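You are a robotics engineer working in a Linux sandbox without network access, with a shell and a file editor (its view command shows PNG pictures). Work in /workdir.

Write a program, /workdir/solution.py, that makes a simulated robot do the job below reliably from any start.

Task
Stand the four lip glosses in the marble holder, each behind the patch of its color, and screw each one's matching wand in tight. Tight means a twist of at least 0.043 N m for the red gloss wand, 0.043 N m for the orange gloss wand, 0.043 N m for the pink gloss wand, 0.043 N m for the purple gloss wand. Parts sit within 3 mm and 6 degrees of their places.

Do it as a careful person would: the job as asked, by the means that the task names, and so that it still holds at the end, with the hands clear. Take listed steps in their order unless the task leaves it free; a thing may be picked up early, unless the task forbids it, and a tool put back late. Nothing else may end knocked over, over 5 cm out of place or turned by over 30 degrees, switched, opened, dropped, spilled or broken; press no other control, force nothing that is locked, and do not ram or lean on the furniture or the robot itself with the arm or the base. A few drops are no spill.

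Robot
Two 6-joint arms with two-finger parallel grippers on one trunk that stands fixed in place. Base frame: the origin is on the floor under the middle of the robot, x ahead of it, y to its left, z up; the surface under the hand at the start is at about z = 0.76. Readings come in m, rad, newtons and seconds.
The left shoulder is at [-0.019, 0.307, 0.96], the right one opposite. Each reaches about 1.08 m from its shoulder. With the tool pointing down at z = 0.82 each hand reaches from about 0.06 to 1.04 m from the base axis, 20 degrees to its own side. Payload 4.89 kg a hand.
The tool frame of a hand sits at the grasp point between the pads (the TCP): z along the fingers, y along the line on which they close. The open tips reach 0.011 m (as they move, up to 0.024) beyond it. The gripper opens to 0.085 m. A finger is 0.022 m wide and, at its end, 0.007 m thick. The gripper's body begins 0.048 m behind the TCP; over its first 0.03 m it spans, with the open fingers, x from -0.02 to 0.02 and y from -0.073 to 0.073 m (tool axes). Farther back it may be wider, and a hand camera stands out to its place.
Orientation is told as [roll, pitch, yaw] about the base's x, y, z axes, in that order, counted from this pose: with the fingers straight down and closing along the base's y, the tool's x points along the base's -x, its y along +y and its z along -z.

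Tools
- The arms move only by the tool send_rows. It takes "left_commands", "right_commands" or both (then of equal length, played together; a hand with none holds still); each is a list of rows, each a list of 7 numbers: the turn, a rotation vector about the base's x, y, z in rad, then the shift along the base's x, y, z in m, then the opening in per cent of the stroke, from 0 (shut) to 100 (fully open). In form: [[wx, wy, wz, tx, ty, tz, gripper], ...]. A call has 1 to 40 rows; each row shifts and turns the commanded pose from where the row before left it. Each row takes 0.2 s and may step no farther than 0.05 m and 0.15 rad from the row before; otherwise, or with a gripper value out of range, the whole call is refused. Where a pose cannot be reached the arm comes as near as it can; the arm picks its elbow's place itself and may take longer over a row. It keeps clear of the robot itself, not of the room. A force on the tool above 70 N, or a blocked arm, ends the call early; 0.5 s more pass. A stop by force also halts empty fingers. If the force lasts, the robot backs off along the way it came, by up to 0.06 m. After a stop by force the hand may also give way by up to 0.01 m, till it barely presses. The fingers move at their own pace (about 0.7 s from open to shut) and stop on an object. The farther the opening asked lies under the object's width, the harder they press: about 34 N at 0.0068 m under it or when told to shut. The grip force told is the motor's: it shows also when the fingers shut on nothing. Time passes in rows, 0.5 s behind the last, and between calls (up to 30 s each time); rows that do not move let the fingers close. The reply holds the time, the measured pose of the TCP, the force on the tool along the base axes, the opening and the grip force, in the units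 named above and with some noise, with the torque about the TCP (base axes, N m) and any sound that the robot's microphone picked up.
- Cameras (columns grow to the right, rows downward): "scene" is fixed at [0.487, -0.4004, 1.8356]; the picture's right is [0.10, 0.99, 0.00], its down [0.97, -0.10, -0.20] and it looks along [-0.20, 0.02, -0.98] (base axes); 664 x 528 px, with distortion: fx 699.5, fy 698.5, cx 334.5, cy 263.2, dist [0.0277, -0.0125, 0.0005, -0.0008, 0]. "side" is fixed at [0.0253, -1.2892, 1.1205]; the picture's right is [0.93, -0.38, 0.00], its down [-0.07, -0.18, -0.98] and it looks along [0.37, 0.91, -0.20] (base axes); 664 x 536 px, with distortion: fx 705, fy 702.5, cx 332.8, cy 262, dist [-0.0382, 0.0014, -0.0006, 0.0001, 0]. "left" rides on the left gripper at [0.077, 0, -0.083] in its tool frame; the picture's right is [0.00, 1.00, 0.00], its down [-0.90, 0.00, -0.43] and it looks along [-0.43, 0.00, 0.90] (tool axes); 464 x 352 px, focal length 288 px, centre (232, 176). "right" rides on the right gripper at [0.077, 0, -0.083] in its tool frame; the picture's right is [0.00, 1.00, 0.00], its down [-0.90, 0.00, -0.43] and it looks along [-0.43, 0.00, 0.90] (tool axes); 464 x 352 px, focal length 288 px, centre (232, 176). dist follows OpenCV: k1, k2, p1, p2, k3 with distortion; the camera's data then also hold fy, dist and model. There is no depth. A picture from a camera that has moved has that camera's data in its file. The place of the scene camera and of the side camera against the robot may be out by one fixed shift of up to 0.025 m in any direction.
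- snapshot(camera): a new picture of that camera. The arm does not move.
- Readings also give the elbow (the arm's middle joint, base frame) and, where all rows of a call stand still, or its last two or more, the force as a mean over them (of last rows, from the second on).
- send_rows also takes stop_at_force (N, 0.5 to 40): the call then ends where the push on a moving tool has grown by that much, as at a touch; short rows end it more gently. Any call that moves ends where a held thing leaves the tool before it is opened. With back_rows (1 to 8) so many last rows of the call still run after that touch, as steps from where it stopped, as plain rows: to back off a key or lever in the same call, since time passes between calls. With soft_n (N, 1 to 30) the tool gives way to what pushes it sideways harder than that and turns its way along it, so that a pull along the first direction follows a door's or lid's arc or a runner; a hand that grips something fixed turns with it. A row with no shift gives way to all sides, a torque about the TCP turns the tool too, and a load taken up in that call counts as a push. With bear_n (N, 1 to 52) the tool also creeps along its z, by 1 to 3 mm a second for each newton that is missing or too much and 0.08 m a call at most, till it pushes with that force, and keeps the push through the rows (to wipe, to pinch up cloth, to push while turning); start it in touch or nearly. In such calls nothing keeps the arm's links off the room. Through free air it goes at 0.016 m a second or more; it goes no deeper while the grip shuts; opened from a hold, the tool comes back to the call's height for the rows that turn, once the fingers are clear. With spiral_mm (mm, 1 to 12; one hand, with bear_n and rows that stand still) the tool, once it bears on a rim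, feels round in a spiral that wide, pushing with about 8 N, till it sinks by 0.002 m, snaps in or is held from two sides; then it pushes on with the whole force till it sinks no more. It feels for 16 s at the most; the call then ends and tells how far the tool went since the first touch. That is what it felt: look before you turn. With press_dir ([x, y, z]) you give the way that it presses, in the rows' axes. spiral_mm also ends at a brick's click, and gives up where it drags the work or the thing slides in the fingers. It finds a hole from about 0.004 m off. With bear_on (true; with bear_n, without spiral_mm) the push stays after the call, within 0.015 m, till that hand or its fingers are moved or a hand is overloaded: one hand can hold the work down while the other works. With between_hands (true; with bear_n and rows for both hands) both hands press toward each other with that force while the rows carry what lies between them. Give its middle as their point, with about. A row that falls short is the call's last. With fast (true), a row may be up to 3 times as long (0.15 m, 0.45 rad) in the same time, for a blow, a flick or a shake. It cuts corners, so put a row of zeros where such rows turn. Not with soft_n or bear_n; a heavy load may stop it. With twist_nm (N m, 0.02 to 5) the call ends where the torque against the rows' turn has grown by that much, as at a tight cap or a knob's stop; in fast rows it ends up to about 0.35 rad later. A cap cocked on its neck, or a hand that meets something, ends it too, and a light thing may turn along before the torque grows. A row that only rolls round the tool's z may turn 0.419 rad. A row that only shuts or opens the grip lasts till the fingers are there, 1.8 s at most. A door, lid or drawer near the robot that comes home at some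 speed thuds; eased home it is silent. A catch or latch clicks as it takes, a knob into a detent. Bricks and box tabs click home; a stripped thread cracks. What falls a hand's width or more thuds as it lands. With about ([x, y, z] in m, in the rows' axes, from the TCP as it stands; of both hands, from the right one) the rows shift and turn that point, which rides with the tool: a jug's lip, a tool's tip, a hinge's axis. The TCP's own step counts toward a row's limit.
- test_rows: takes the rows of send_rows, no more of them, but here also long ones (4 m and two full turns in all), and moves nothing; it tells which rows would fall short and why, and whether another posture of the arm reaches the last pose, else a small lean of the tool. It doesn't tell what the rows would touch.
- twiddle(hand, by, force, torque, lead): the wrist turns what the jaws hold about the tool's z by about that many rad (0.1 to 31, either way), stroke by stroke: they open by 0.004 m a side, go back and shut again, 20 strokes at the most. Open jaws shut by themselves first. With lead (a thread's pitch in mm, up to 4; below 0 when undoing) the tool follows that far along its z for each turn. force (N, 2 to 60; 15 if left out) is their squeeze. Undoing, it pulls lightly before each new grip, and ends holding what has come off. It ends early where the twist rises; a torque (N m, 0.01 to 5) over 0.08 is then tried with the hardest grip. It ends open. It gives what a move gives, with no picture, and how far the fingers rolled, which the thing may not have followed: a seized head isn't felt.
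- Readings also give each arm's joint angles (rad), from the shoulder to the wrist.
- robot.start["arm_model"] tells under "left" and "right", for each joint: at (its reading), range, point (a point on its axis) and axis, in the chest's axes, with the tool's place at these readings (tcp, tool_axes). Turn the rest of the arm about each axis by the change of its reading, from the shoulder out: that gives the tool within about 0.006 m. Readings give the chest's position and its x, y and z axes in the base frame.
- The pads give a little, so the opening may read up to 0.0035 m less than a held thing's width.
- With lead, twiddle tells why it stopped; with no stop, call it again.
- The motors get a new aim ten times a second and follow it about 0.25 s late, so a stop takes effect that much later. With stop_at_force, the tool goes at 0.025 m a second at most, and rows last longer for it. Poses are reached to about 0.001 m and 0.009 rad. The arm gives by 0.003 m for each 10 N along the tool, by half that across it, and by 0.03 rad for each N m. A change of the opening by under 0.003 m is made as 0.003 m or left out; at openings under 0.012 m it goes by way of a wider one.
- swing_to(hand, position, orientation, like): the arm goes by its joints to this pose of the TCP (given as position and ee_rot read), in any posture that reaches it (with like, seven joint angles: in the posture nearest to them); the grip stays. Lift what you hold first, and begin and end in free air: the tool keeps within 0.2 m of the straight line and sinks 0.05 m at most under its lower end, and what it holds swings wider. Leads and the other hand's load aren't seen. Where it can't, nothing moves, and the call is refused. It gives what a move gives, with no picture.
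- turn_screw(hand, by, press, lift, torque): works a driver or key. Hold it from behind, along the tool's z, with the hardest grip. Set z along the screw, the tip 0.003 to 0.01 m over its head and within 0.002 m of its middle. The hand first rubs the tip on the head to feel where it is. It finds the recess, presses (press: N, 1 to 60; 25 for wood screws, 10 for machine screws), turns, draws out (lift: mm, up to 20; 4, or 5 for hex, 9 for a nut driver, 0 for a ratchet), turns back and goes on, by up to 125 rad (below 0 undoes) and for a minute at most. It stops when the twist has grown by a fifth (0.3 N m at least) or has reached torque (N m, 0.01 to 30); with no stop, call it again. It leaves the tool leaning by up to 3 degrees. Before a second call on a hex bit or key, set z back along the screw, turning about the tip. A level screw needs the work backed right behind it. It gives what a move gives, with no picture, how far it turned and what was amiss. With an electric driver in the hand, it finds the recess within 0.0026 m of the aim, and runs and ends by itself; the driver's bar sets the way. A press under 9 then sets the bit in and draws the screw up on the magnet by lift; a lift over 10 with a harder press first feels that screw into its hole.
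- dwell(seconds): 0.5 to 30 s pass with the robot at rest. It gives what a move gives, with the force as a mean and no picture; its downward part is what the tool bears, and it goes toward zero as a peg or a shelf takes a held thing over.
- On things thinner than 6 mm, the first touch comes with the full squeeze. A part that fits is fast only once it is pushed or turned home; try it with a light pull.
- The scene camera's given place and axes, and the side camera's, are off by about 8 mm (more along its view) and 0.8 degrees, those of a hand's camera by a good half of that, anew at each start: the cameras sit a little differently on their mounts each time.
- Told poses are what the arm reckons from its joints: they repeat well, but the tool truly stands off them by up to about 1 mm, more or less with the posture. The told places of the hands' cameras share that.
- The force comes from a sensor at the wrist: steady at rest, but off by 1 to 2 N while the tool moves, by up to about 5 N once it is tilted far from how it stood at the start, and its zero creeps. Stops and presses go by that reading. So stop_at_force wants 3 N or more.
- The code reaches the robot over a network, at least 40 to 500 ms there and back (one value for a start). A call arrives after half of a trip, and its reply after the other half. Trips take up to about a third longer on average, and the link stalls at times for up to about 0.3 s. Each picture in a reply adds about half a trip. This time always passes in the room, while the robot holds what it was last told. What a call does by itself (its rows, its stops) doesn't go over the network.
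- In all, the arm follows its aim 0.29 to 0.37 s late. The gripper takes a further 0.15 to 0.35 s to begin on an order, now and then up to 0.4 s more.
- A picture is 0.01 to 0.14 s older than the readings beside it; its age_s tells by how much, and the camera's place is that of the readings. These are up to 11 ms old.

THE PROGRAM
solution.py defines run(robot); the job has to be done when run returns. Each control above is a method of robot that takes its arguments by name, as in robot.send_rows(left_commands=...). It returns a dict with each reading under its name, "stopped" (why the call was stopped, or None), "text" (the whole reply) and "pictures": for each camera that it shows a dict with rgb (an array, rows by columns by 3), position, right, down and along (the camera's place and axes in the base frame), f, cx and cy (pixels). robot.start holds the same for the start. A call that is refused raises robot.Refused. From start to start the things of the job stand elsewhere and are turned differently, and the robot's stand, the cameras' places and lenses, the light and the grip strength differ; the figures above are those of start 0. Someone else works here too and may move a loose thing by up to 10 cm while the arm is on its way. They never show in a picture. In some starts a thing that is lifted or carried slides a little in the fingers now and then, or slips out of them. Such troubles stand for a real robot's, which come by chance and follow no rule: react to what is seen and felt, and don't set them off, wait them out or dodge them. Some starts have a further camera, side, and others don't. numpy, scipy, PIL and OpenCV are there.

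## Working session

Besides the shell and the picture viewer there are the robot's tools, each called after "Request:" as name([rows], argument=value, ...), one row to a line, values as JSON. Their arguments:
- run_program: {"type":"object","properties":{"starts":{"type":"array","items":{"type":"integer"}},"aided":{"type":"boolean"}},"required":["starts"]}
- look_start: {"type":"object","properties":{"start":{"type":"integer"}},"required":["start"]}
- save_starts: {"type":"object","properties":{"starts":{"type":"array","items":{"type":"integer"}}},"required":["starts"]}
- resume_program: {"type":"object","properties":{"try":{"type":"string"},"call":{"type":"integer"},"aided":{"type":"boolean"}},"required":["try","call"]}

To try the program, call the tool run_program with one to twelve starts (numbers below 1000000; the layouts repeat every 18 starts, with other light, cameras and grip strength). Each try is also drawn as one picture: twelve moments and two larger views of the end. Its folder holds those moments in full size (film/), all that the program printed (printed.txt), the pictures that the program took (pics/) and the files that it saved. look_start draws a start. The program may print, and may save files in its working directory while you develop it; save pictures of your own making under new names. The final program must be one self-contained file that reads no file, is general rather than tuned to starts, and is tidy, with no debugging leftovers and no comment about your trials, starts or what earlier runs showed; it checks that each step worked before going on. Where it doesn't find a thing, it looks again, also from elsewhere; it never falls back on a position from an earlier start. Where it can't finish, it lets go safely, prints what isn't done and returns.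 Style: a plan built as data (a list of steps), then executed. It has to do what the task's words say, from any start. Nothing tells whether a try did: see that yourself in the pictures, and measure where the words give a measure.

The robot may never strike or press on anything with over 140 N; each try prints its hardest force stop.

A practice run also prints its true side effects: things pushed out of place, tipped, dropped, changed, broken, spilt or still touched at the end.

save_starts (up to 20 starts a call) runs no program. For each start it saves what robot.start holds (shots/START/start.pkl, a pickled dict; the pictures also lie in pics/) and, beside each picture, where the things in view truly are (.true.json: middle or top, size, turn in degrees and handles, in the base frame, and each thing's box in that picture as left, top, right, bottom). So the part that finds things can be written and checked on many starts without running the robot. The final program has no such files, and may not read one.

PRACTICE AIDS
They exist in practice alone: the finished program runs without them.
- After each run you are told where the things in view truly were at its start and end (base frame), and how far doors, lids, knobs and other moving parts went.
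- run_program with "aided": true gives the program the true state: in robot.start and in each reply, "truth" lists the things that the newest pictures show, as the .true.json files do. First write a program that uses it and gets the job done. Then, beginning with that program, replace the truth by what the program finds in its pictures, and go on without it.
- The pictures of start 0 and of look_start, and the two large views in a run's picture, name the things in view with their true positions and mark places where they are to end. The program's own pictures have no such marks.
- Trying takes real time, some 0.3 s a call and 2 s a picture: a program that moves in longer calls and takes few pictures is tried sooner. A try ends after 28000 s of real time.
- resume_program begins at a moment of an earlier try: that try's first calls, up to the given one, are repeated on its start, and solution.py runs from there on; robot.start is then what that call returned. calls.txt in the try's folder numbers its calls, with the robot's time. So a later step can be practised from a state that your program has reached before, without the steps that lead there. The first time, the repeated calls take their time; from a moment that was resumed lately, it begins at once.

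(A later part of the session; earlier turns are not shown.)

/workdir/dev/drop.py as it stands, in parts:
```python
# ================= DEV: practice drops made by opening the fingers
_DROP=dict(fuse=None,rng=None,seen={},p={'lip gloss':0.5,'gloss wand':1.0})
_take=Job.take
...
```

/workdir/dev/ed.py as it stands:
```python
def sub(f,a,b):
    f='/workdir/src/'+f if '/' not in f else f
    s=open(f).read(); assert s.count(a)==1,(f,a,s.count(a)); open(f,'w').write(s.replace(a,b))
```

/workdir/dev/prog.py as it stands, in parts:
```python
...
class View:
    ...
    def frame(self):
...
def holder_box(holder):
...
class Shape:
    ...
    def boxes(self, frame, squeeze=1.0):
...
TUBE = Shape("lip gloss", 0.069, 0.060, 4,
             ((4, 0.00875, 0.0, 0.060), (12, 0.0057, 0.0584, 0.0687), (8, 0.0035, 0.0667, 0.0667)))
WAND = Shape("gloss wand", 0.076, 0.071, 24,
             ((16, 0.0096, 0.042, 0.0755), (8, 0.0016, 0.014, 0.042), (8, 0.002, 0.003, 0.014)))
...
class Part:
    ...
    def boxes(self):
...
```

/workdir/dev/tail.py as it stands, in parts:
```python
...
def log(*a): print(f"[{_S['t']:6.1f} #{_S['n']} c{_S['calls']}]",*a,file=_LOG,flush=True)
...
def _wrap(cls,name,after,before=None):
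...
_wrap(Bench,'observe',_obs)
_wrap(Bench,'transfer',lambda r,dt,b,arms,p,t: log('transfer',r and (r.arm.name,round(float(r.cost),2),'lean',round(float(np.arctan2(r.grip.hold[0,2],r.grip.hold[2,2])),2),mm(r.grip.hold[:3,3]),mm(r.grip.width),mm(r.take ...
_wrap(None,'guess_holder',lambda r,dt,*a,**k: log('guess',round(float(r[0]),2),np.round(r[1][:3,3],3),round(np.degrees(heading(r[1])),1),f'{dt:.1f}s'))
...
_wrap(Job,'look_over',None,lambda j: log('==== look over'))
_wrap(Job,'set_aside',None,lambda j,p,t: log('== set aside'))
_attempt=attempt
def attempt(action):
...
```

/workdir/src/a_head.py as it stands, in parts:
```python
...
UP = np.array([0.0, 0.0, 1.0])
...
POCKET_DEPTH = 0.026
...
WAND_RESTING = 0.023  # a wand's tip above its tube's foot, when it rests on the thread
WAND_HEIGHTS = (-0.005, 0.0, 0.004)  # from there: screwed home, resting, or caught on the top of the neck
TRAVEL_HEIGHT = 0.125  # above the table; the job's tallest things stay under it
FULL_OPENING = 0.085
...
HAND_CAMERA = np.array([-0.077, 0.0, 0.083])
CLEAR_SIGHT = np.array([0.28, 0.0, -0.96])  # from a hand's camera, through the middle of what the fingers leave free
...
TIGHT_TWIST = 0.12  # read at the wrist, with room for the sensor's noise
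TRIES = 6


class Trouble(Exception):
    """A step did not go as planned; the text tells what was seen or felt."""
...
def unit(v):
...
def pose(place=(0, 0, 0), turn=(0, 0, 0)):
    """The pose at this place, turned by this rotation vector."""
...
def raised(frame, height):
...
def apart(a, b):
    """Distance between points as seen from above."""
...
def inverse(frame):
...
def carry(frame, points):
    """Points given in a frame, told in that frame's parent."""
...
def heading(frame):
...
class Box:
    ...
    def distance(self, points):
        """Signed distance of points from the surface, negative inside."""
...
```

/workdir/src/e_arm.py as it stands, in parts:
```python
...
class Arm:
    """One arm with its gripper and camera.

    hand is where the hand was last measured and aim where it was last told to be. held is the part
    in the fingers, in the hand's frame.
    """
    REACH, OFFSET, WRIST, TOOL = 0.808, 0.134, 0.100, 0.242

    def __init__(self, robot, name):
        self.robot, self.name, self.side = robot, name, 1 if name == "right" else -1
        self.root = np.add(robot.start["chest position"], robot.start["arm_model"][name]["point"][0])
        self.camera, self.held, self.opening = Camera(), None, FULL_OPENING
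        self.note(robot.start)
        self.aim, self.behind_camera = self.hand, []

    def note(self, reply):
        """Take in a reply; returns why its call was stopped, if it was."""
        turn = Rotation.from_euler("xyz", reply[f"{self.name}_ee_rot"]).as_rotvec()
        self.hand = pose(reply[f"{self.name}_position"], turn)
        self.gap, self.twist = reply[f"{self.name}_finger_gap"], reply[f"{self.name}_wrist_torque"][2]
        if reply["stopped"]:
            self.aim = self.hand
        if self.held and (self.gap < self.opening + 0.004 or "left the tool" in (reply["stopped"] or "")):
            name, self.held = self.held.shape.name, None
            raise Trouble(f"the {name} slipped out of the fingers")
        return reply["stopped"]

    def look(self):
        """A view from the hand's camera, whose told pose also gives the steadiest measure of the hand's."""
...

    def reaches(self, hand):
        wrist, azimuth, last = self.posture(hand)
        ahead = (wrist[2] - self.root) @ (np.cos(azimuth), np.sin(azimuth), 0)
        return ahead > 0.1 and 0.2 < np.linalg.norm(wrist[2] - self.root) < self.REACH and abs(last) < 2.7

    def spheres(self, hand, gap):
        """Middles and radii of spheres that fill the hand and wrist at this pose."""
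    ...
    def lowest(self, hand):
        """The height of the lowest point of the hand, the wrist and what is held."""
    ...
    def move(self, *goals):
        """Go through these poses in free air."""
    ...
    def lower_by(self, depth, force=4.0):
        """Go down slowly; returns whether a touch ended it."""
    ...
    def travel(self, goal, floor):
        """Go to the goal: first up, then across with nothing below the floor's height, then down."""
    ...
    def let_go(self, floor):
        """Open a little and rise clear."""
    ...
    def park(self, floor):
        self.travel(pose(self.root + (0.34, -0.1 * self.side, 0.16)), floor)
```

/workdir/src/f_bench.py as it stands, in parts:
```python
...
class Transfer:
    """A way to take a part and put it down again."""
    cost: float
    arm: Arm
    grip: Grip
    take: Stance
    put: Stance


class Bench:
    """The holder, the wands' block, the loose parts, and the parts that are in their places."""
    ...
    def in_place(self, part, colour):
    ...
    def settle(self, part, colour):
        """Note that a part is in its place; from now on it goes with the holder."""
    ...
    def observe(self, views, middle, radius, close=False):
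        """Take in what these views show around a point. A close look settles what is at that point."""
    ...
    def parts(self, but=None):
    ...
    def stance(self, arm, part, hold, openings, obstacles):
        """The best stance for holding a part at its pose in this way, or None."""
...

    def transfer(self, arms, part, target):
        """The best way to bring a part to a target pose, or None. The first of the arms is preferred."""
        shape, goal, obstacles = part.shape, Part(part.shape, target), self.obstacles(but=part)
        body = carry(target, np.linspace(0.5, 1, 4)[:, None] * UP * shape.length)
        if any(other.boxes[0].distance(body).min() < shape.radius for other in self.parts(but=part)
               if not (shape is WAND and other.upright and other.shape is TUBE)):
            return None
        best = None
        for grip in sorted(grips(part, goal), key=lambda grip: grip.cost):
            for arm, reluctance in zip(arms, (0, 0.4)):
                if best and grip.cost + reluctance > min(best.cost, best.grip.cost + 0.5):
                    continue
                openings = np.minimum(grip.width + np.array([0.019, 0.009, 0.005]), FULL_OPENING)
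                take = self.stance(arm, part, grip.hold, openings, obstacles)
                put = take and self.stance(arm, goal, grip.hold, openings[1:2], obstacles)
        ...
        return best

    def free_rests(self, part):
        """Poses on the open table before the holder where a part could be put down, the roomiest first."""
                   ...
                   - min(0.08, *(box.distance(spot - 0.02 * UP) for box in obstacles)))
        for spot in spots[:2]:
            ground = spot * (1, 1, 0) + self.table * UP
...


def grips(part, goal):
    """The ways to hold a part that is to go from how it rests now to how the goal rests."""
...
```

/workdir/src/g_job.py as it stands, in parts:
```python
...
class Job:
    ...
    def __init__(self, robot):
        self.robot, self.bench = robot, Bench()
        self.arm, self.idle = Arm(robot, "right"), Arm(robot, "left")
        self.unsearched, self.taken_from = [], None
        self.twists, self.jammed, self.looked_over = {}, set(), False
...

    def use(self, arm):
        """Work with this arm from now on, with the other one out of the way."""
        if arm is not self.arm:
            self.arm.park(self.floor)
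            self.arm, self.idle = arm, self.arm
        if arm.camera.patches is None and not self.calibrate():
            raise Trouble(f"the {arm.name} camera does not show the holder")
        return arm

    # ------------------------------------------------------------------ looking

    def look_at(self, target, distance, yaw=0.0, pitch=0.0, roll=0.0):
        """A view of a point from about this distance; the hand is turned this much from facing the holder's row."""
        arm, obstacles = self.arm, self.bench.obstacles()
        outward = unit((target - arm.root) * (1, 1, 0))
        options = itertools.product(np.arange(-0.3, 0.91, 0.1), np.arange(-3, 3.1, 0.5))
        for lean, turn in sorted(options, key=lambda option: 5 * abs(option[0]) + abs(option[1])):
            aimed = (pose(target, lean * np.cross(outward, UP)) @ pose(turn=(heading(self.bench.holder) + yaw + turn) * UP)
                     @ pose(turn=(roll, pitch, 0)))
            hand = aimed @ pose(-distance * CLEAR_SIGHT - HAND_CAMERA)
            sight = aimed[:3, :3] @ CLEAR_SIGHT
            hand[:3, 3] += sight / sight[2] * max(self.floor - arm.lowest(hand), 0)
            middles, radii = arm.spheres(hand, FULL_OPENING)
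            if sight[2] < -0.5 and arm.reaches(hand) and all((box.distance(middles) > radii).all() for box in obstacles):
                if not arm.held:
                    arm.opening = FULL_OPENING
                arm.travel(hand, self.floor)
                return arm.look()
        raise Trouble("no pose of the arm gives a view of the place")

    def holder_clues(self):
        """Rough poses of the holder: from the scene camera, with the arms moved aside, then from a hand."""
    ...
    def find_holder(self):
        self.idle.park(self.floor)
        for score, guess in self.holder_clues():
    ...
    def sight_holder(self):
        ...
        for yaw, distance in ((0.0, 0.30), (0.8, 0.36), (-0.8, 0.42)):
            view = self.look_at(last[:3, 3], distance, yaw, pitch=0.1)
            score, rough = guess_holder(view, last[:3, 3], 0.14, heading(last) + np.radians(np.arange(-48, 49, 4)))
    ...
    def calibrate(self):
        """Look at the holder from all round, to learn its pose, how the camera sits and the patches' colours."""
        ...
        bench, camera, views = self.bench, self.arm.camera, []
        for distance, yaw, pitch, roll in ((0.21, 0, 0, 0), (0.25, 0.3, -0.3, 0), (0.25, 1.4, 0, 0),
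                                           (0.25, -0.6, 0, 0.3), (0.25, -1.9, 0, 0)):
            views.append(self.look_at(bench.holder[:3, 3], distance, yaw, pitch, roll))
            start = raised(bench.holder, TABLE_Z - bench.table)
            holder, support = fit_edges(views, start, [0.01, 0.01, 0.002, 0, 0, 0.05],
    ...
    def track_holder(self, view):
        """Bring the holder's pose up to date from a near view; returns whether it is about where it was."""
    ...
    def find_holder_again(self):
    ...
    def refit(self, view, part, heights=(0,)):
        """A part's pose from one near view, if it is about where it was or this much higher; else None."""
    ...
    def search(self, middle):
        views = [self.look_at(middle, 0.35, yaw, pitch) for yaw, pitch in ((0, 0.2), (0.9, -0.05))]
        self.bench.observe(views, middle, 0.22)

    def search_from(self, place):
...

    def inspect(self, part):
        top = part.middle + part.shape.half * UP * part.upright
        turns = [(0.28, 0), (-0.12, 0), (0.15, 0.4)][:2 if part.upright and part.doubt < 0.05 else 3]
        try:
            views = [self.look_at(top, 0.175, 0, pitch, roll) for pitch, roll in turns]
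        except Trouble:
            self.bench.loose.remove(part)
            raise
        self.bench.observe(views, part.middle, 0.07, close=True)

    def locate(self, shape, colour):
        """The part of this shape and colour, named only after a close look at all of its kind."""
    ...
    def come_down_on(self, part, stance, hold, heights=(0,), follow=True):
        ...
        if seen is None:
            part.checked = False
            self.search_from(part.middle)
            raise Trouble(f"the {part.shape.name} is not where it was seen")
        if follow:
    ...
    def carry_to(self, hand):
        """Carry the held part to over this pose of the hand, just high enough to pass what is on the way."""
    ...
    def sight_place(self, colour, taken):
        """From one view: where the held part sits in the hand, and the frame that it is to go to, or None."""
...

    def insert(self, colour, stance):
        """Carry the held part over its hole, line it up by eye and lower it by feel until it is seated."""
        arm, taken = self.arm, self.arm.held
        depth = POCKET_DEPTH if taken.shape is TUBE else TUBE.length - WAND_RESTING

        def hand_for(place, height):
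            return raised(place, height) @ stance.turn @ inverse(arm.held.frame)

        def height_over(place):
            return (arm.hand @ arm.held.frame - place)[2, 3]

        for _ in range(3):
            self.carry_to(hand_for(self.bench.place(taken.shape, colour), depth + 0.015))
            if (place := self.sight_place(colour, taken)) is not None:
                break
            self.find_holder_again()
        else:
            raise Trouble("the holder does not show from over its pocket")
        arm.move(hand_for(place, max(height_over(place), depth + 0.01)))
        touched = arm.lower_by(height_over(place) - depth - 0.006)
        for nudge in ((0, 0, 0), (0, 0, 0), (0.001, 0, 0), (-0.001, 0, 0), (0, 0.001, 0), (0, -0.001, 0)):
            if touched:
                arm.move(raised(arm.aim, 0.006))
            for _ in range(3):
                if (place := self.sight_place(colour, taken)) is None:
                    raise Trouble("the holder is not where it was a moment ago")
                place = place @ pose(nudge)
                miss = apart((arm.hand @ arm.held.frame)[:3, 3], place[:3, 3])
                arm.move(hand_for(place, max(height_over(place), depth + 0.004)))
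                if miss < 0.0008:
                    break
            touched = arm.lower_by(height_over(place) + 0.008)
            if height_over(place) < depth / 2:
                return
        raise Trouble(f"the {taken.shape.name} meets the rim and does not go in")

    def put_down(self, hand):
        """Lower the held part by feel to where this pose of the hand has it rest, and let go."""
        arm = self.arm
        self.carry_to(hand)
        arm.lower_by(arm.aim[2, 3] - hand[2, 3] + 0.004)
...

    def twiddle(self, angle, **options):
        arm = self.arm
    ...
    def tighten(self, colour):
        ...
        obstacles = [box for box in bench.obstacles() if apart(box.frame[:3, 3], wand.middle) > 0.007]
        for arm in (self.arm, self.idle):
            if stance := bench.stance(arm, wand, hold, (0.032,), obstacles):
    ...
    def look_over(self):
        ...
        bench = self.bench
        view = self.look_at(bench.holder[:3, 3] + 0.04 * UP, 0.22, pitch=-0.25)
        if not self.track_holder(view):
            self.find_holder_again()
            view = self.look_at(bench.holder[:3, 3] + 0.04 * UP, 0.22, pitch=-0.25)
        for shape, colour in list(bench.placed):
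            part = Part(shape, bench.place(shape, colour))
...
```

View /workdir/runs/017_start7/film.png

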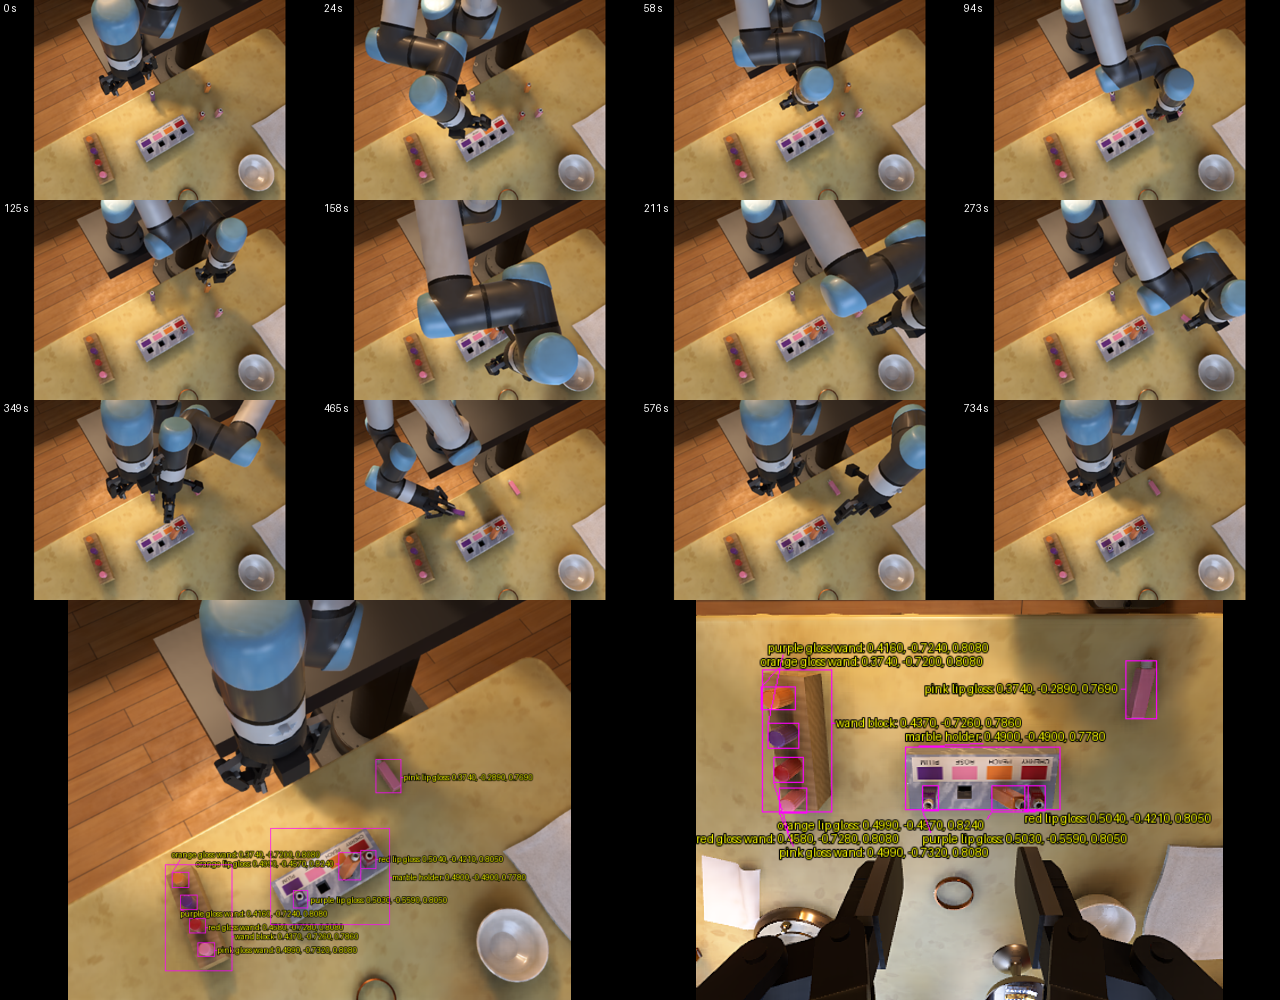

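```bash
cd /workdir/dev; grep -B6 -m1 "not where it was;" ../runs/017_start5/log.txt | cut -c1-150; python3 - <<'EOF'
from ed import sub
e='e_arm.py'
sub(e,'''        self.aim, self.behind_camera = self.hand, []
''','''        self.aim, self.behind_camera, self.avoided = self.hand, [], []
''')
sub(e,'''    hand is where the hand was last measured and aim where it was last told to be. held is the part
    in the fingers, in the hand's frame.
    """
    REACH, OFFSET, WRIST, TOOL = 0.808, 0.134, 0.100, 0.242
''','''    hand is where the hand was last measured and aim where it was last told to be. held is the part
    in the fingers, in the hand's frame. avoided lists poses that did not work out.
    """
    REACH, OFFSET, WRIST, TOOL = 0.808, 0.134, 0.100, 0.242
    PARKING = {"left": (0.34, 0.10, 0.16), "right": (0.22, -0.35, 0.16)}  # from the shoulder
''')
sub(e,'''    def reaches(self, hand):
''','''    def reaches(self, hand):
        if any(apart(hand[:3, 3], other[:3, 3]) < 0.015 and abs(hand - other)[:3, :3].max() < 0.09
               for other in self.avoided):
            return False
''')
sub(e,'''            self.aim = self.hand
            raise Trouble(f"the {self.name} arm fell short of its goal")
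''','''            self.avoided.append(self.aim)
            self.aim = self.hand
            raise Trouble(f"the {self.name} arm fell short of its goal")
''')
sub(e,'pose(self.root + (0.34, -0.1 * self.side, 0.16))','pose(self.root + self.PARKING[self.name])')
f='f_bench.py'
s=open('/workdir/src/'+f).read()
i,j=s.index('    def transfer'),s.index('    def free_rests')
s=s[:i]+'''    def viewpoint(self, arm, target, distance, turn):
        """The hand's pose for a view of a point from about this distance, or None.

        turn gives yaw, pitch and roll from facing the holder's row; the hand departs from it where it has to.
        """
        obstacles, outward = self.obstacles(), unit((target - arm.root) * (1, 1, 0))
        options = itertools.product(np.arange(-0.3, 0.91, 0.1), np.arange(-3, 3.1, 0.5))
        for lean, yaw in sorted(options, key=lambda option: 5 * abs(option[0]) + abs(option[1])):
            aimed = (pose(target, lean * np.cross(outward, UP)) @ pose(turn=(heading(self.holder) + turn[0] + yaw) * UP)
                     @ pose(turn=(turn[2], turn[1], 0)))
            hand = aimed @ pose(-distance * CLEAR_SIGHT - HAND_CAMERA)
            sight = aimed[:3, :3] @ CLEAR_SIGHT
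            hand[:3, 3] += sight / sight[2] * max(self.table + TRAVEL_HEIGHT - arm.lowest(hand), 0)
            middles, radii = arm.spheres(hand, FULL_OPENING)
            if sight[2] < -0.5 and arm.reaches(hand) and all((box.distance(middles) > radii).all() for box in obstacles):
                return hand
        return None

    def transfer(self, arm, part, start, target):
        """The best way for an arm to bring a part from a start pose to a target pose, or None."""
        shape, obstacles = part.shape, self.obstacles(but=part)
        body = carry(target, np.linspace(0.5, 1, 4)[:, None] * UP * shape.length)
        if any(other.boxes[0].distance(body).min() < shape.radius for other in self.parts(but=part)
               if not (shape is WAND and other.upright and other.shape is TUBE)):
            return None
        best, start, goal = None, Part(shape, start), Part(shape, target)
        for grip in sorted(grips(start, goal), key=lambda grip: grip.cost):
            if best and grip.cost > min(best.cost, best.grip.cost + 0.5):
                break
            openings = np.minimum(grip.width + np.array([0.019, 0.009, 0.005]), FULL_OPENING)
            take = self.stance(arm, start, grip.hold, openings, obstacles)
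            put = take and self.stance(arm, goal, grip.hold, openings[1:2], obstacles)
            if put and (best is None or grip.cost + take.cost + put.cost < best.cost):
                best = Transfer(grip.cost + take.cost + put.cost, arm, grip, take, put, target)
        return best

    def next_transfer(self, arms, part, place):
        """A transfer to the place or else to the open table, from where the first of the arms can go on."""
        on_holder = holder_box(self.holder).distance(part.frame[:3, 3]) < 0.003
        for arm in arms:
            if transfer := self.transfer(arm, part, part.frame, place):
                return transfer
            for rest in self.free_rests(part):
                if on_holder and rest[2, 2] > 0.5 or self.transfer(arms[0], part, rest, place):
                    if transfer := self.transfer(arm, part, part.frame, rest):
                        return transfer
        raise Trouble(f"the fingers have no room round the {part.shape.name}, or its place is not free")

'''+s[j:]
open('/workdir/src/'+f,'w').write(s)
sub(f,'''    put: Stance

''','''    put: Stance
    target: np.ndarray

''')
sub(f,'for spot in spots[:2]:','for spot in spots[:4]:')
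g='g_job.py'
s=open('/workdir/src/'+g).read()
i,j=s.index('    def use'),s.index('    def holder_clues')
s=s[:i]+'''    def use(self, arm):
        """Work with this arm from now on, with the other one out of the way."""
        if arm is not self.arm:
            self.arm.park(self.floor)
            self.arm = arm
        if arm.camera.patches is None and not self.calibrate():
            raise Trouble(f"the {arm.name} camera does not show the holder")
        return arm

    # ------------------------------------------------------------------ looking

    def look_at(self, target, distance, turn):
        """A view of a point with the arm in use."""
        arm, hand = self.arm, self.bench.viewpoint(self.arm, target, distance, turn)
        if hand is None:
            raise Trouble("no pose of the arm gives a view of the place")
        if not arm.held:
            arm.opening = FULL_OPENING
        arm.travel(hand, self.floor)
        return arm.look()

    def views_of(self, target, distance, turns):
        """Views of a point with the first arm that gets them all; none if neither does."""
        for arm in self.arms:
            if all(self.bench.viewpoint(arm, target, distance, turn) is not None for turn in turns):
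                self.use(arm)
                return [self.look_at(target, distance, turn) for turn in turns]
        return []

'''+s[j:]
i,j=s.index('    def insert'),s.index('    def twiddle')
s=s[:i]+'''    def insert(self, colour, stance):
        """Carry the held part over its hole, line it up by eye and lower it by feel until it is seated."""
        arm, taken = self.arm, self.arm.held
        depth = POCKET_DEPTH if taken.shape is TUBE else TUBE.length - WAND_RESTING

        def height_over(place):
            return (arm.hand @ arm.held.frame - place)[2, 3]

        def hand_for(place, height, nudge=(0, 0)):
            return raised(place, height) @ stance.turn @ pose((*nudge, 0)) @ inverse(arm.held.frame)

        def line_up():
            for _ in range(3):
                if (place := self.sight_place(colour, taken)) is None:
                    raise Trouble("the holder is not where it was a moment ago")
                miss = apart((arm.hand @ arm.held.frame)[:3, 3], place[:3, 3])
                arm.move(hand_for(place, max(height_over(place), depth + 0.004)))
                if miss < 0.0008:
                    break
            return place

        for _ in range(3):
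            self.carry_to(hand_for(self.bench.place(taken.shape, colour), depth + 0.015))
            if (place := self.sight_place(colour, taken)) is not None:
                break
            self.find_holder_again()
        else:
            raise Trouble("the holder does not show from over its pocket")
        arm.move(hand_for(place, max(height_over(place), depth + 0.01)))
        touched = arm.lower_by(height_over(place) - depth - 0.006)
        for nudge in PROBES:
            if touched:
                arm.move(raised(arm.aim, 0.006))
            if any(nudge):
                arm.move(hand_for(place, height_over(place), nudge))
            else:
                place = line_up()
            touched = arm.lower_by(height_over(place) + 0.008)
            if height_over(place) < depth / 2:
                return
        arm.avoided.append(arm.aim)
        raise Trouble(f"the {taken.shape.name} meets the rim and does not go in")

    def put_down(self, hand):
        """Lower the held part by feel to where this pose of the hand has it rest, and let go."""
        arm = self.arm
        self.carry_to(hand)
        arm.lower_by(arm.aim[2, 3] - hand[2, 3] + 0.004)
        self.bench.loose.append(replace(arm.held, frame=arm.hand @ arm.held.frame, doubt=0.0, checked=False))
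        arm.let_go(self.floor)

    def bring(self, shape, colour):
        """Put a tube into its pocket, or a wand into its tube, and see that it is there."""
        bench = self.bench
        for _ in range(3):
            part = self.locate(shape, colour)
            if bench.in_place(part, colour):
                return bench.settle(part, colour)
            place = bench.place(shape, colour)
            transfer = bench.next_transfer(self.arms, part, place)
            self.take(part, transfer)
            if transfer.target is place:
                break
            self.put_down(transfer.target @ transfer.put.turn @ inverse(self.arm.held.frame))
        else:
            raise Trouble(f"the {colour} {shape.name} does not come to rest where it can be taken")
        self.insert(colour, transfer.put)
        self.arm.let_go(self.floor)
        self.taken_from, part.frame = None, bench.place(shape, colour)
        seen = self.refit(self.arm.look(), part, WAND_HEIGHTS if shape is WAND else (0,))
        if seen is None:
            bench.loose.append(part)
            raise Trouble(f"the picture does not show the {colour} {shape.name} in its place")
        bench.settle(seen, colour)

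'''+s[j:]
open('/workdir/src/'+g,'w').write(s)
sub(g,'''        self.arm, self.idle = Arm(robot, "right"), Arm(robot, "left")
''','''        self.arms = Arm(robot, "right"), Arm(robot, "left")  # the second only does what the first cannot
        self.arm = self.arms[0]
''')
sub(g,'self.idle.park(self.floor)','self.arms[1].park(self.floor)')
sub(g,'for arm in (self.arm, self.idle):','for arm in self.arms:')
sub(g,'self.look_at(last[:3, 3], distance, yaw, pitch=0.1)','self.look_at(last[:3, 3], distance, (yaw, 0.1, 0))')
sub(g,'''        for distance, yaw, pitch, roll in ((0.21, 0, 0, 0), (0.25, 0.3, -0.3, 0), (0.25, 1.4, 0, 0),
                                           (0.25, -0.6, 0, 0.3), (0.25, -1.9, 0, 0)):
            views.append(self.look_at(bench.holder[:3, 3], distance, yaw, pitch, roll))
''','''        for turn in ((0, 0, 0), (0.3, -0.3, 0), (1.4, 0, 0), (-0.6, 0, 0.3), (-1.9, 0, 0)):
            views.append(self.look_at(bench.holder[:3, 3], 0.25 if views else 0.21, turn))
''')
sub(g,'''        views = [self.look_at(middle, 0.35, yaw, pitch) for yaw, pitch in ((0, 0.2), (0.9, -0.05))]
        self.bench.observe(views, middle, 0.22)
''','''        if views := self.views_of(middle, 0.35, ((0, 0.2, 0), (0.9, -0.05, 0))):
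            self.bench.observe(views, middle, 0.22)
''')
s=open('/workdir/src/'+g).read()
i,j=s.index('    def inspect'),s.index('    def locate')
s=s[:i]+'''    def inspect(self, part):
        """Take a close look at a part; one that rests oddly gets a third view, from the side."""
        turns = ((0, 0.28, 0), (0, -0.12, 0), (0, 0.15, 0.4))[:2 if part.upright and part.doubt < 0.05 else 3]
        if views := self.views_of(part.middle + part.shape.half * UP * part.upright, 0.175, turns):
            self.bench.observe(views, part.middle, 0.07, close=True)
        else:
            self.bench.loose.remove(part)

'''+s[j:]
open('/workdir/src/'+g,'w').write(s)
sub(g,'''        view = self.look_at(bench.holder[:3, 3] + 0.04 * UP, 0.22, pitch=-0.25)
        if not self.track_holder(view):
            self.find_holder_again()
            view = self.look_at(bench.holder[:3, 3] + 0.04 * UP, 0.22, pitch=-0.25)
''','''        self.use(self.arms[0])
        for _ in range(2):
            if self.track_holder(view := self.look_at(bench.holder[:3, 3] + 0.04 * UP, 0.22, (0, -0.25, 0))):
                break
            self.find_holder_again()
''')
sub(g,'''            part.checked = False
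            raise Trouble(f"the fingers did not get down''','''            part.checked = False
            arm.avoided.append(hand)
            raise Trouble(f"the fingers did not get down''')
sub('a_head.py','TRIES = 6\n','''TRIES = 8

# Where to try for a hole after meeting its rim, mostly along the camera's sight; at zero the eye lines it up anew.
PROBES = 0.0012 * np.array([(0, 0), (0, 0), (1, 0), (-1, 0), (2, 0), (-2, 0), (0, 0), (0, 1), (0, -1), (3, 0), (-3, 0)])
''')
t='/workdir/dev/tail.py'
sub(t,"_wrap(Bench,'transfer',lambda r,dt,b,arms,p,t: log('transfer',r and (r.arm.name,","_wrap(Bench,'next_transfer',lambda r,dt,b,arms,p,t: log('transfer' if r.target is t else '== set aside',r and (r.arm.name,")
sub(t,"_wrap(Job,'set_aside',None,lambda j,p,t: log('== set aside'))\n","")
EOF
sed -i "s/_DROP=dict(fuse=None,rng=None,seen={},p={'lip gloss':0.5,'gloss wand':1.0})/_DROP=dict(fuse=None,rng=None,seen={},p={'lip gloss':0.75,'gloss wand':0.9})/" drop.py; bash mk.sh dev/drop.py
```

```text
[ 372.7 #63 c185] located gL~* [0.5106, -0.5788, 0.7706] s0.80 m1.07 orange+0.27 axis [-0.1  -0.99 -0.01] TRUE ([0.512, -0.557, 0.77], 90) uv [-0.078 
[ 372.7 #63 c185] transfer ('right', 0.5, 'lean', -1.0, [-18.0, 0.0, 71.0], 19.2, 38.2, 0.2, 0.0) 0.0s
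[ 381.7 #64 c187]    refit gloss wand 0.82 [-0.2, 0.3, 0.0]
[ 394.9 #65 c192]    held 0.71 foot [-49.6, -1.1, -53.5] d [0.1, -1.1, -0.2] tilt [0.84 0.  ] 0.2s
[ 394.9 #65 c192]    holder False 0.0 [590.3, -441.5, 797.3] -0.3
[ 394.9 #65 c192]    miss False
[ 394.9 #65 c192] PRINT The holder is not where it was; looking for it.
```

Request:
run_program(starts=[1,5,7,8,11], aided=true)

```text
start 1: the program ran to its end; ended at 652 s after 279 calls; force stops 0; side effects: none; picture: runs/018_start1/film.png
truly, at the start (base frame, m): red lip gloss middle [0.568, -0.245, 0.794], turned -155.0 degrees; orange lip gloss middle [0.499, -0.274, 0.794], turned 83.0 degrees; pink lip gloss middle [0.408, -0.183, 0.794], turned -147.0 degrees; purple lip gloss middle [0.362, -0.283, 0.794], turned -37.0 degrees; red gloss wand middle [0.478, -0.658, 0.808], turned -69.0 degrees; orange gloss wand middle [0.4, -0.688, 0.808], turned -69.0 degrees; pink gloss wand middle [0.518, -0.644, 0.808], turned -69.0 degrees; purple gloss wand middle [0.439, -0.673, 0.808], turned -69.0 degrees; wand block middle [0.459, -0.666, 0.786], turned -69.0 degrees; face cloth middle [0.742, -0.002, 0.763], its own corners [[0.599, 0.125, 0.764], [0.613, -0.134, 0.763], [0.876, -0.123, 0.763], [0.861, 0.136, 0.765]], 100% lying open
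truly, at the end (base frame, m): red lip gloss middle [0.504, -0.372, 0.805], turned 180.0 degrees; orange lip gloss middle [0.504, -0.417, 0.805], turned 90.0 degrees; pink lip gloss middle [0.504, -0.463, 0.804], turned 180.0 degrees; purple lip gloss middle [0.428, -0.352, 0.789], turned -3.0 degrees; red gloss wand middle [0.504, -0.372, 0.826], turned -71.0 degrees; orange gloss wand middle [0.504, -0.417, 0.826], turned -28.0 degrees; pink gloss wand middle [0.504, -0.463, 0.826], turned -31.0 degrees; purple gloss wand middle [0.439, -0.673, 0.808], turned -69.0 degrees; wand block middle [0.459, -0.666, 0.786], turned -69.0 degrees
truly, parts that move: silver hair clip arm turns from 0 (shut) to 24 (open) degrees: -0 at the start, -0 to -0 on the way, -0 at the end; gold hair clip arm turns from 0 (shut) to 24 (open) degrees: -0 at the start, -0 to -0 on the way, -0 at the end; mirror light knob turns from 0 (shut) to 120 (open) degrees: 0 at the start, 0 to 0 on the way, 0 at the end; mirror head turns from 0 (shut) to 180 (open) degrees: 0 at the start, 0 to 0 on the way, 0 at the end; black hair clip arm turns from 0 (shut) to 24 (open) degrees: -0 at the start, -0 to -0 on the way, -0 at the end; palette lid turns from 0 (shut) to 135 (open) degrees: -0 at the start, -0 to -0 on the way, -0 at the end
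Not done: stand the purple lip gloss behind its patch; put the purple gloss wand into its lip gloss; screw the purple gloss wand in tight.

start 5: the program ran to its end; ended at 1107 s after 468 calls; force stops 0; side effects: none; picture: runs/018_start5/film.png
truly, at the start (base frame, m): red lip gloss middle [0.511, -0.398, 0.794], turned -59.0 degrees; orange lip gloss middle [0.602, -0.278, 0.794], turned -76.0 degrees; pink lip gloss middle [0.549, -0.278, 0.794], turned -89.0 degrees; purple lip gloss middle [0.496, -0.274, 0.794], turned -51.0 degrees; red gloss wand middle [0.581, -0.669, 0.808], turned -80.0 degrees; orange gloss wand middle [0.499, -0.683, 0.808], turned -80.0 degrees; pink gloss wand middle [0.623, -0.661, 0.808], turned -80.0 degrees; purple gloss wand middle [0.54, -0.676, 0.808], turned -80.0 degrees; wand block middle [0.561, -0.672, 0.786], turned -80.0 degrees; marble holder middle [0.59, -0.44, 0.778], turned -90.0 degrees
truly, at the end (base frame, m): red lip gloss middle [0.604, -0.371, 0.804], turned -90.0 degrees; orange lip gloss middle [0.604, -0.417, 0.804], turned 179.0 degrees; pink lip gloss middle [0.604, -0.463, 0.804], turned 179.0 degrees; purple lip gloss middle [0.603, -0.51, 0.804], turned -90.0 degrees; red gloss wand middle [0.604, -0.371, 0.826], turned -123.0 degrees; orange gloss wand middle [0.604, -0.417, 0.826], turned 34.0 degrees; pink gloss wand middle [0.604, -0.463, 0.826], turned -80.0 degrees; purple gloss wand middle [0.603, -0.51, 0.826], turned 54.0 degrees; wand block middle [0.561, -0.672, 0.786], turned -80.0 degrees
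truly, parts that move: gold hair clip arm turns from 0 (shut) to 24 (open) degrees: -0 at the start, -0 to -0 on the way, -0 at the end; black hair clip arm turns from 0 (shut) to 24 (open) degrees: -0 at the start, -0 to -0 on the way, -0 at the end; silver hair clip arm turns from 0 (shut) to 24 (open) degrees: -0 at the start, -0 to -0 on the way, -0 at the end; mirror light knob turns from 0 (shut) to 120 (open) degrees: 0 at the start, 0 to 0 on the way, 0 at the end; mirror head turns from 0 (shut) to 180 (open) degrees: 0 at the start, 0 to 0 on the way, 0 at the end
The holder is not where it was; looking for it.
The holder is not where it was; looking for it.
The holder is not where it was; looking for it.
The holder is not where it was; looking for it.
All steps are done.

start 7: the program ran to its end; ended at 1132 s after 408 calls; force stops 0; side effects: none; picture: runs/018_start7/film.png
truly, at the start (base frame, m): red lip gloss middle [0.491, -0.335, 0.794], turned -104.0 degrees; orange lip gloss middle [0.409, -0.253, 0.794], turned 152.0 degrees; pink lip gloss middle [0.513, -0.273, 0.794], turned 73.0 degrees; purple lip gloss middle [0.332, -0.451, 0.794], turned -107.0 degrees; red gloss wand middle [0.458, -0.728, 0.808], turned -96.0 degrees; orange gloss wand middle [0.374, -0.72, 0.808], turned -96.0 degrees; pink gloss wand middle [0.499, -0.732, 0.808], turned -96.0 degrees; purple gloss wand middle [0.416, -0.724, 0.808], turned -96.0 degrees; marble holder middle [0.49, -0.49, 0.778], turned -90.0 degrees; face cloth middle [0.742, -0.052, 0.763], its own corners [[0.599, 0.075, 0.764], [0.613, -0.184, 0.763], [0.876, -0.173, 0.763], [0.861, 0.086, 0.765]], 100% lying open; wand block middle [0.437, -0.726, 0.786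], turned -96.0 degrees; brush washing bowl middle [0.75, -0.29, 0.786], turned -90.0 degrees
truly, at the end (base frame, m): red lip gloss middle [0.504, -0.421, 0.804], turned -90.0 degrees; orange lip gloss middle [0.504, -0.467, 0.805], turned 180.0 degrees; pink lip gloss middle [0.504, -0.513, 0.804], turned -91.0 degrees; purple lip gloss middle [0.504, -0.559, 0.804], turned 89.0 degrees; red gloss wand middle [0.504, -0.421, 0.826], turned -126.0 degrees; orange gloss wand middle [0.504, -0.467, 0.826], turned -60.0 degrees; pink gloss wand middle [0.504, -0.513, 0.826], turned 61.0 degrees; purple gloss wand middle [0.504, -0.559, 0.826], turned -57.0 degrees; wand block middle [0.437, -0.726, 0.786], turned -96.0 degrees
truly, parts that move: silver hair clip arm turns from 0 (shut) to 24 (open) degrees: -0 at the start, -0 to -0 on the way, -0 at the end; gold hair clip arm turns from 0 (shut) to 24 (open) degrees: -0 at the start, -0 to -0 on the way, -0 at the end; mirror head turns from 0 (shut) to 180 (open) degrees: 0 at the start, 0 to 0 on the way, 0 at the end; mirror light knob turns from 0 (shut) to 120 (open) degrees: 0 at the start, 0 to 0 on the way, 0 at the end; black hair clip arm turns from 0 (shut) to 24 (open) degrees: -0 at the start, -0 to -0 on the way, -0 at the end
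All steps are done.

start 8: the program ran to its end; ended at 746 s after 304 calls; force stops 0; side effects: none; picture: runs/018_start8/film.png
truly, at the start (base frame, m): red lip gloss middle [0.514, -0.307, 0.794], turned -80.0 degrees; orange lip gloss middle [0.448, -0.379, 0.794], turned 26.0 degrees; pink lip gloss middle [0.623, -0.408, 0.794], turned 34.0 degrees; purple lip gloss middle [0.584, -0.28, 0.794], turned -75.0 degrees; red gloss wand middle [0.564, -0.684, 0.808], turned -93.0 degrees; orange gloss wand middle [0.48, -0.679, 0.808], turned -93.0 degrees; pink gloss wand middle [0.606, -0.686, 0.808], turned -93.0 degrees; purple gloss wand middle [0.522, -0.682, 0.808], turned -93.0 degrees; face cloth middle [0.792, -0.052, 0.763], its own corners [[0.649, 0.075, 0.764], [0.663, -0.185, 0.763], [0.926, -0.173, 0.763], [0.911, 0.086, 0.765]], 100% lying open
truly, at the end (base frame, m): red lip gloss middle [0.554, -0.421, 0.805], turned -90.0 degrees; orange lip gloss middle [0.554, -0.467, 0.805], turned 0.0 degrees; pink lip gloss middle [0.554, -0.513, 0.804], turned 89.0 degrees; purple lip gloss middle [0.554, -0.559, 0.805], turned -90.0 degrees; red gloss wand middle [0.554, -0.421, 0.826], turned -93.0 degrees; orange gloss wand middle [0.554, -0.467, 0.826], turned -52.0 degrees; pink gloss wand middle [0.554, -0.513, 0.826], turned -169.0 degrees; purple gloss wand middle [0.554, -0.559, 0.826], turned -52.0 degrees; wand block middle [0.543, -0.683, 0.786], turned -93.0 degrees
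truly, parts that move: mirror light knob turns from 0 (shut) to 120 (open) degrees: 0 at the start, 0 to 0 on the way, 0 at the end; silver hair clip arm turns from 0 (shut) to 24 (open) degrees: -0 at the start, -0 to -0 on the way, -0 at the end; gold hair clip arm turns from 0 (shut) to 24 (open) degrees: -0 at the start, -0 to -0 on the way, -0 at the end
All steps are done.

start 11: the program ran to its end; ended at 1063 s after 425 calls; force stops 0; side effects: none; picture: runs/018_start11/film.png
truly, at the start (base frame, m): red lip gloss middle [0.672, 0.192, 0.794], turned -25.0 degrees; orange lip gloss middle [0.586, 0.042, 0.794], turned -52.0 degrees; pink lip gloss middle [0.659, 0.23, 0.794], turned -144.0 degrees; purple lip gloss middle [0.592, 0.23, 0.794], turned -160.0 degrees; red gloss wand middle [0.893, -0.072, 0.808], turned -67.0 degrees; orange gloss wand middle [0.816, -0.104, 0.808], turned -67.0 degrees; pink gloss wand middle [0.932, -0.056, 0.808], turned -67.0 degrees; purple gloss wand middle [0.855, -0.088, 0.808], turned -67.0 degrees; wand block middle [0.874, -0.08, 0.786], turned -67.0 degrees; marble holder middle [0.764, 0.071, 0.778], turned -45.0 degrees; face cloth middle [0.631, 0.559, 0.763], its own corners [[0.441, 0.547, 0.764], [0.635, 0.374, 0.763], [0.812, 0.568, 0.763], [0.619, 0.741, 0.765]], 100% lying open; brush washing bowl middle [0.806, 0.396, 0.786], turned -45.0 degrees
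truly, at the end (base frame, m): red lip gloss middle [0.725, 0.129, 0.805], turned -45.0 degrees; orange lip gloss middle [0.757, 0.097, 0.804], turned -45.0 degrees; pink lip gloss middle [0.79, 0.064, 0.804], turned -136.0 degrees; purple lip gloss middle [0.822, 0.032, 0.804], turned -136.0 degrees; red gloss wand middle [0.725, 0.129, 0.826], turned -66.0 degrees; orange gloss wand middle [0.757, 0.097, 0.826], turned 78.0 degrees; pink gloss wand middle [0.79, 0.064, 0.826], turned -167.0 degrees; purple gloss wand middle [0.822, 0.032, 0.826], turned -65.0 degrees; face cloth middle [0.631, 0.559, 0.763], its own corners [[0.441, 0.547, 0.764], [0.635, 0.374, 0.763], [0.812, 0.568, 0.763], [0.619, 0.741, 0.765]], 100% lying open
truly, parts that move: silver hair clip arm turns from 0 (shut) to 24 (open) degrees: -0 at the start, -0 to -0 on the way, -0 at the end; gold hair clip arm turns from 0 (shut) to 24 (open) degrees: -0 at the start, -0 to -0 on the way, -0 at the end; mirror light knob turns from 0 (shut) to 120 (open) degrees: 0 at the start, 0 to 0 on the way, 0 at the end
All steps are done.
```

```bash
cd /workdir; ls; ls runs; wc -l src/*.py; cat dev/dl.sh; cat dev/build.sh; cat dev/mk.sh
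```

```text
__pycache__
dev
pics
runs
shots
solution.py
src
start0
002_start4
003_start7
004_start7
005_start7
006_start7
007_start2
007_start4
008_start2
009_start0
009_start11
009_start2
009_start3
010_start1
010_start10
010_start5
010_start6
010_start8
010_start9
011_start4
012_start4
013_start3
013_start6
013_start9
014_start0
015_start1
015_start2
016_start1
016_start3
016_start5
016_start7
017_start1
017_start3
017_start5
017_start7
018_start1
018_start11
018_start5
018_start7
018_start8
  142 src/a_head.py
  160 src/b_view.py
   73 src/c_holder.py
  325 src/d_parts.py
  142 src/e_arm.py
  222 src/f_bench.py
  387 src/g_job.py
   62 src/h_plan.py
 1513 total
#!/bin/bash
# short drop log
for r in "$@"; do echo "## $r"; grep -h "DROP\|located .[LX]\|located .U~\|TROUBLE\|set aside\|gap \|MOVED\|Traceback\|Error" /workdir/runs/$r/log.txt | grep -v "slipped" | sed 's/^\[ *[0-9.]* /[/; s/@@@@ //; s/!!!! //; s/gloss wand/W/g; s/lip gloss/T/g' | cut -c1-170 | head -${N:-40}; done
#!/bin/bash
cd /workdir; cat src/[a-z]_*.py | sed -e :a -e '/^\n*$/{$d;N;ba' -e '}' > dev/prog.py
#!/bin/bash
# build the dev solution: program + logging tail + optional harness
cd /workdir; bash dev/build.sh; cat dev/prog.py dev/tail.py $1 > solution.py; python3 -m py_compile solution.py
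```

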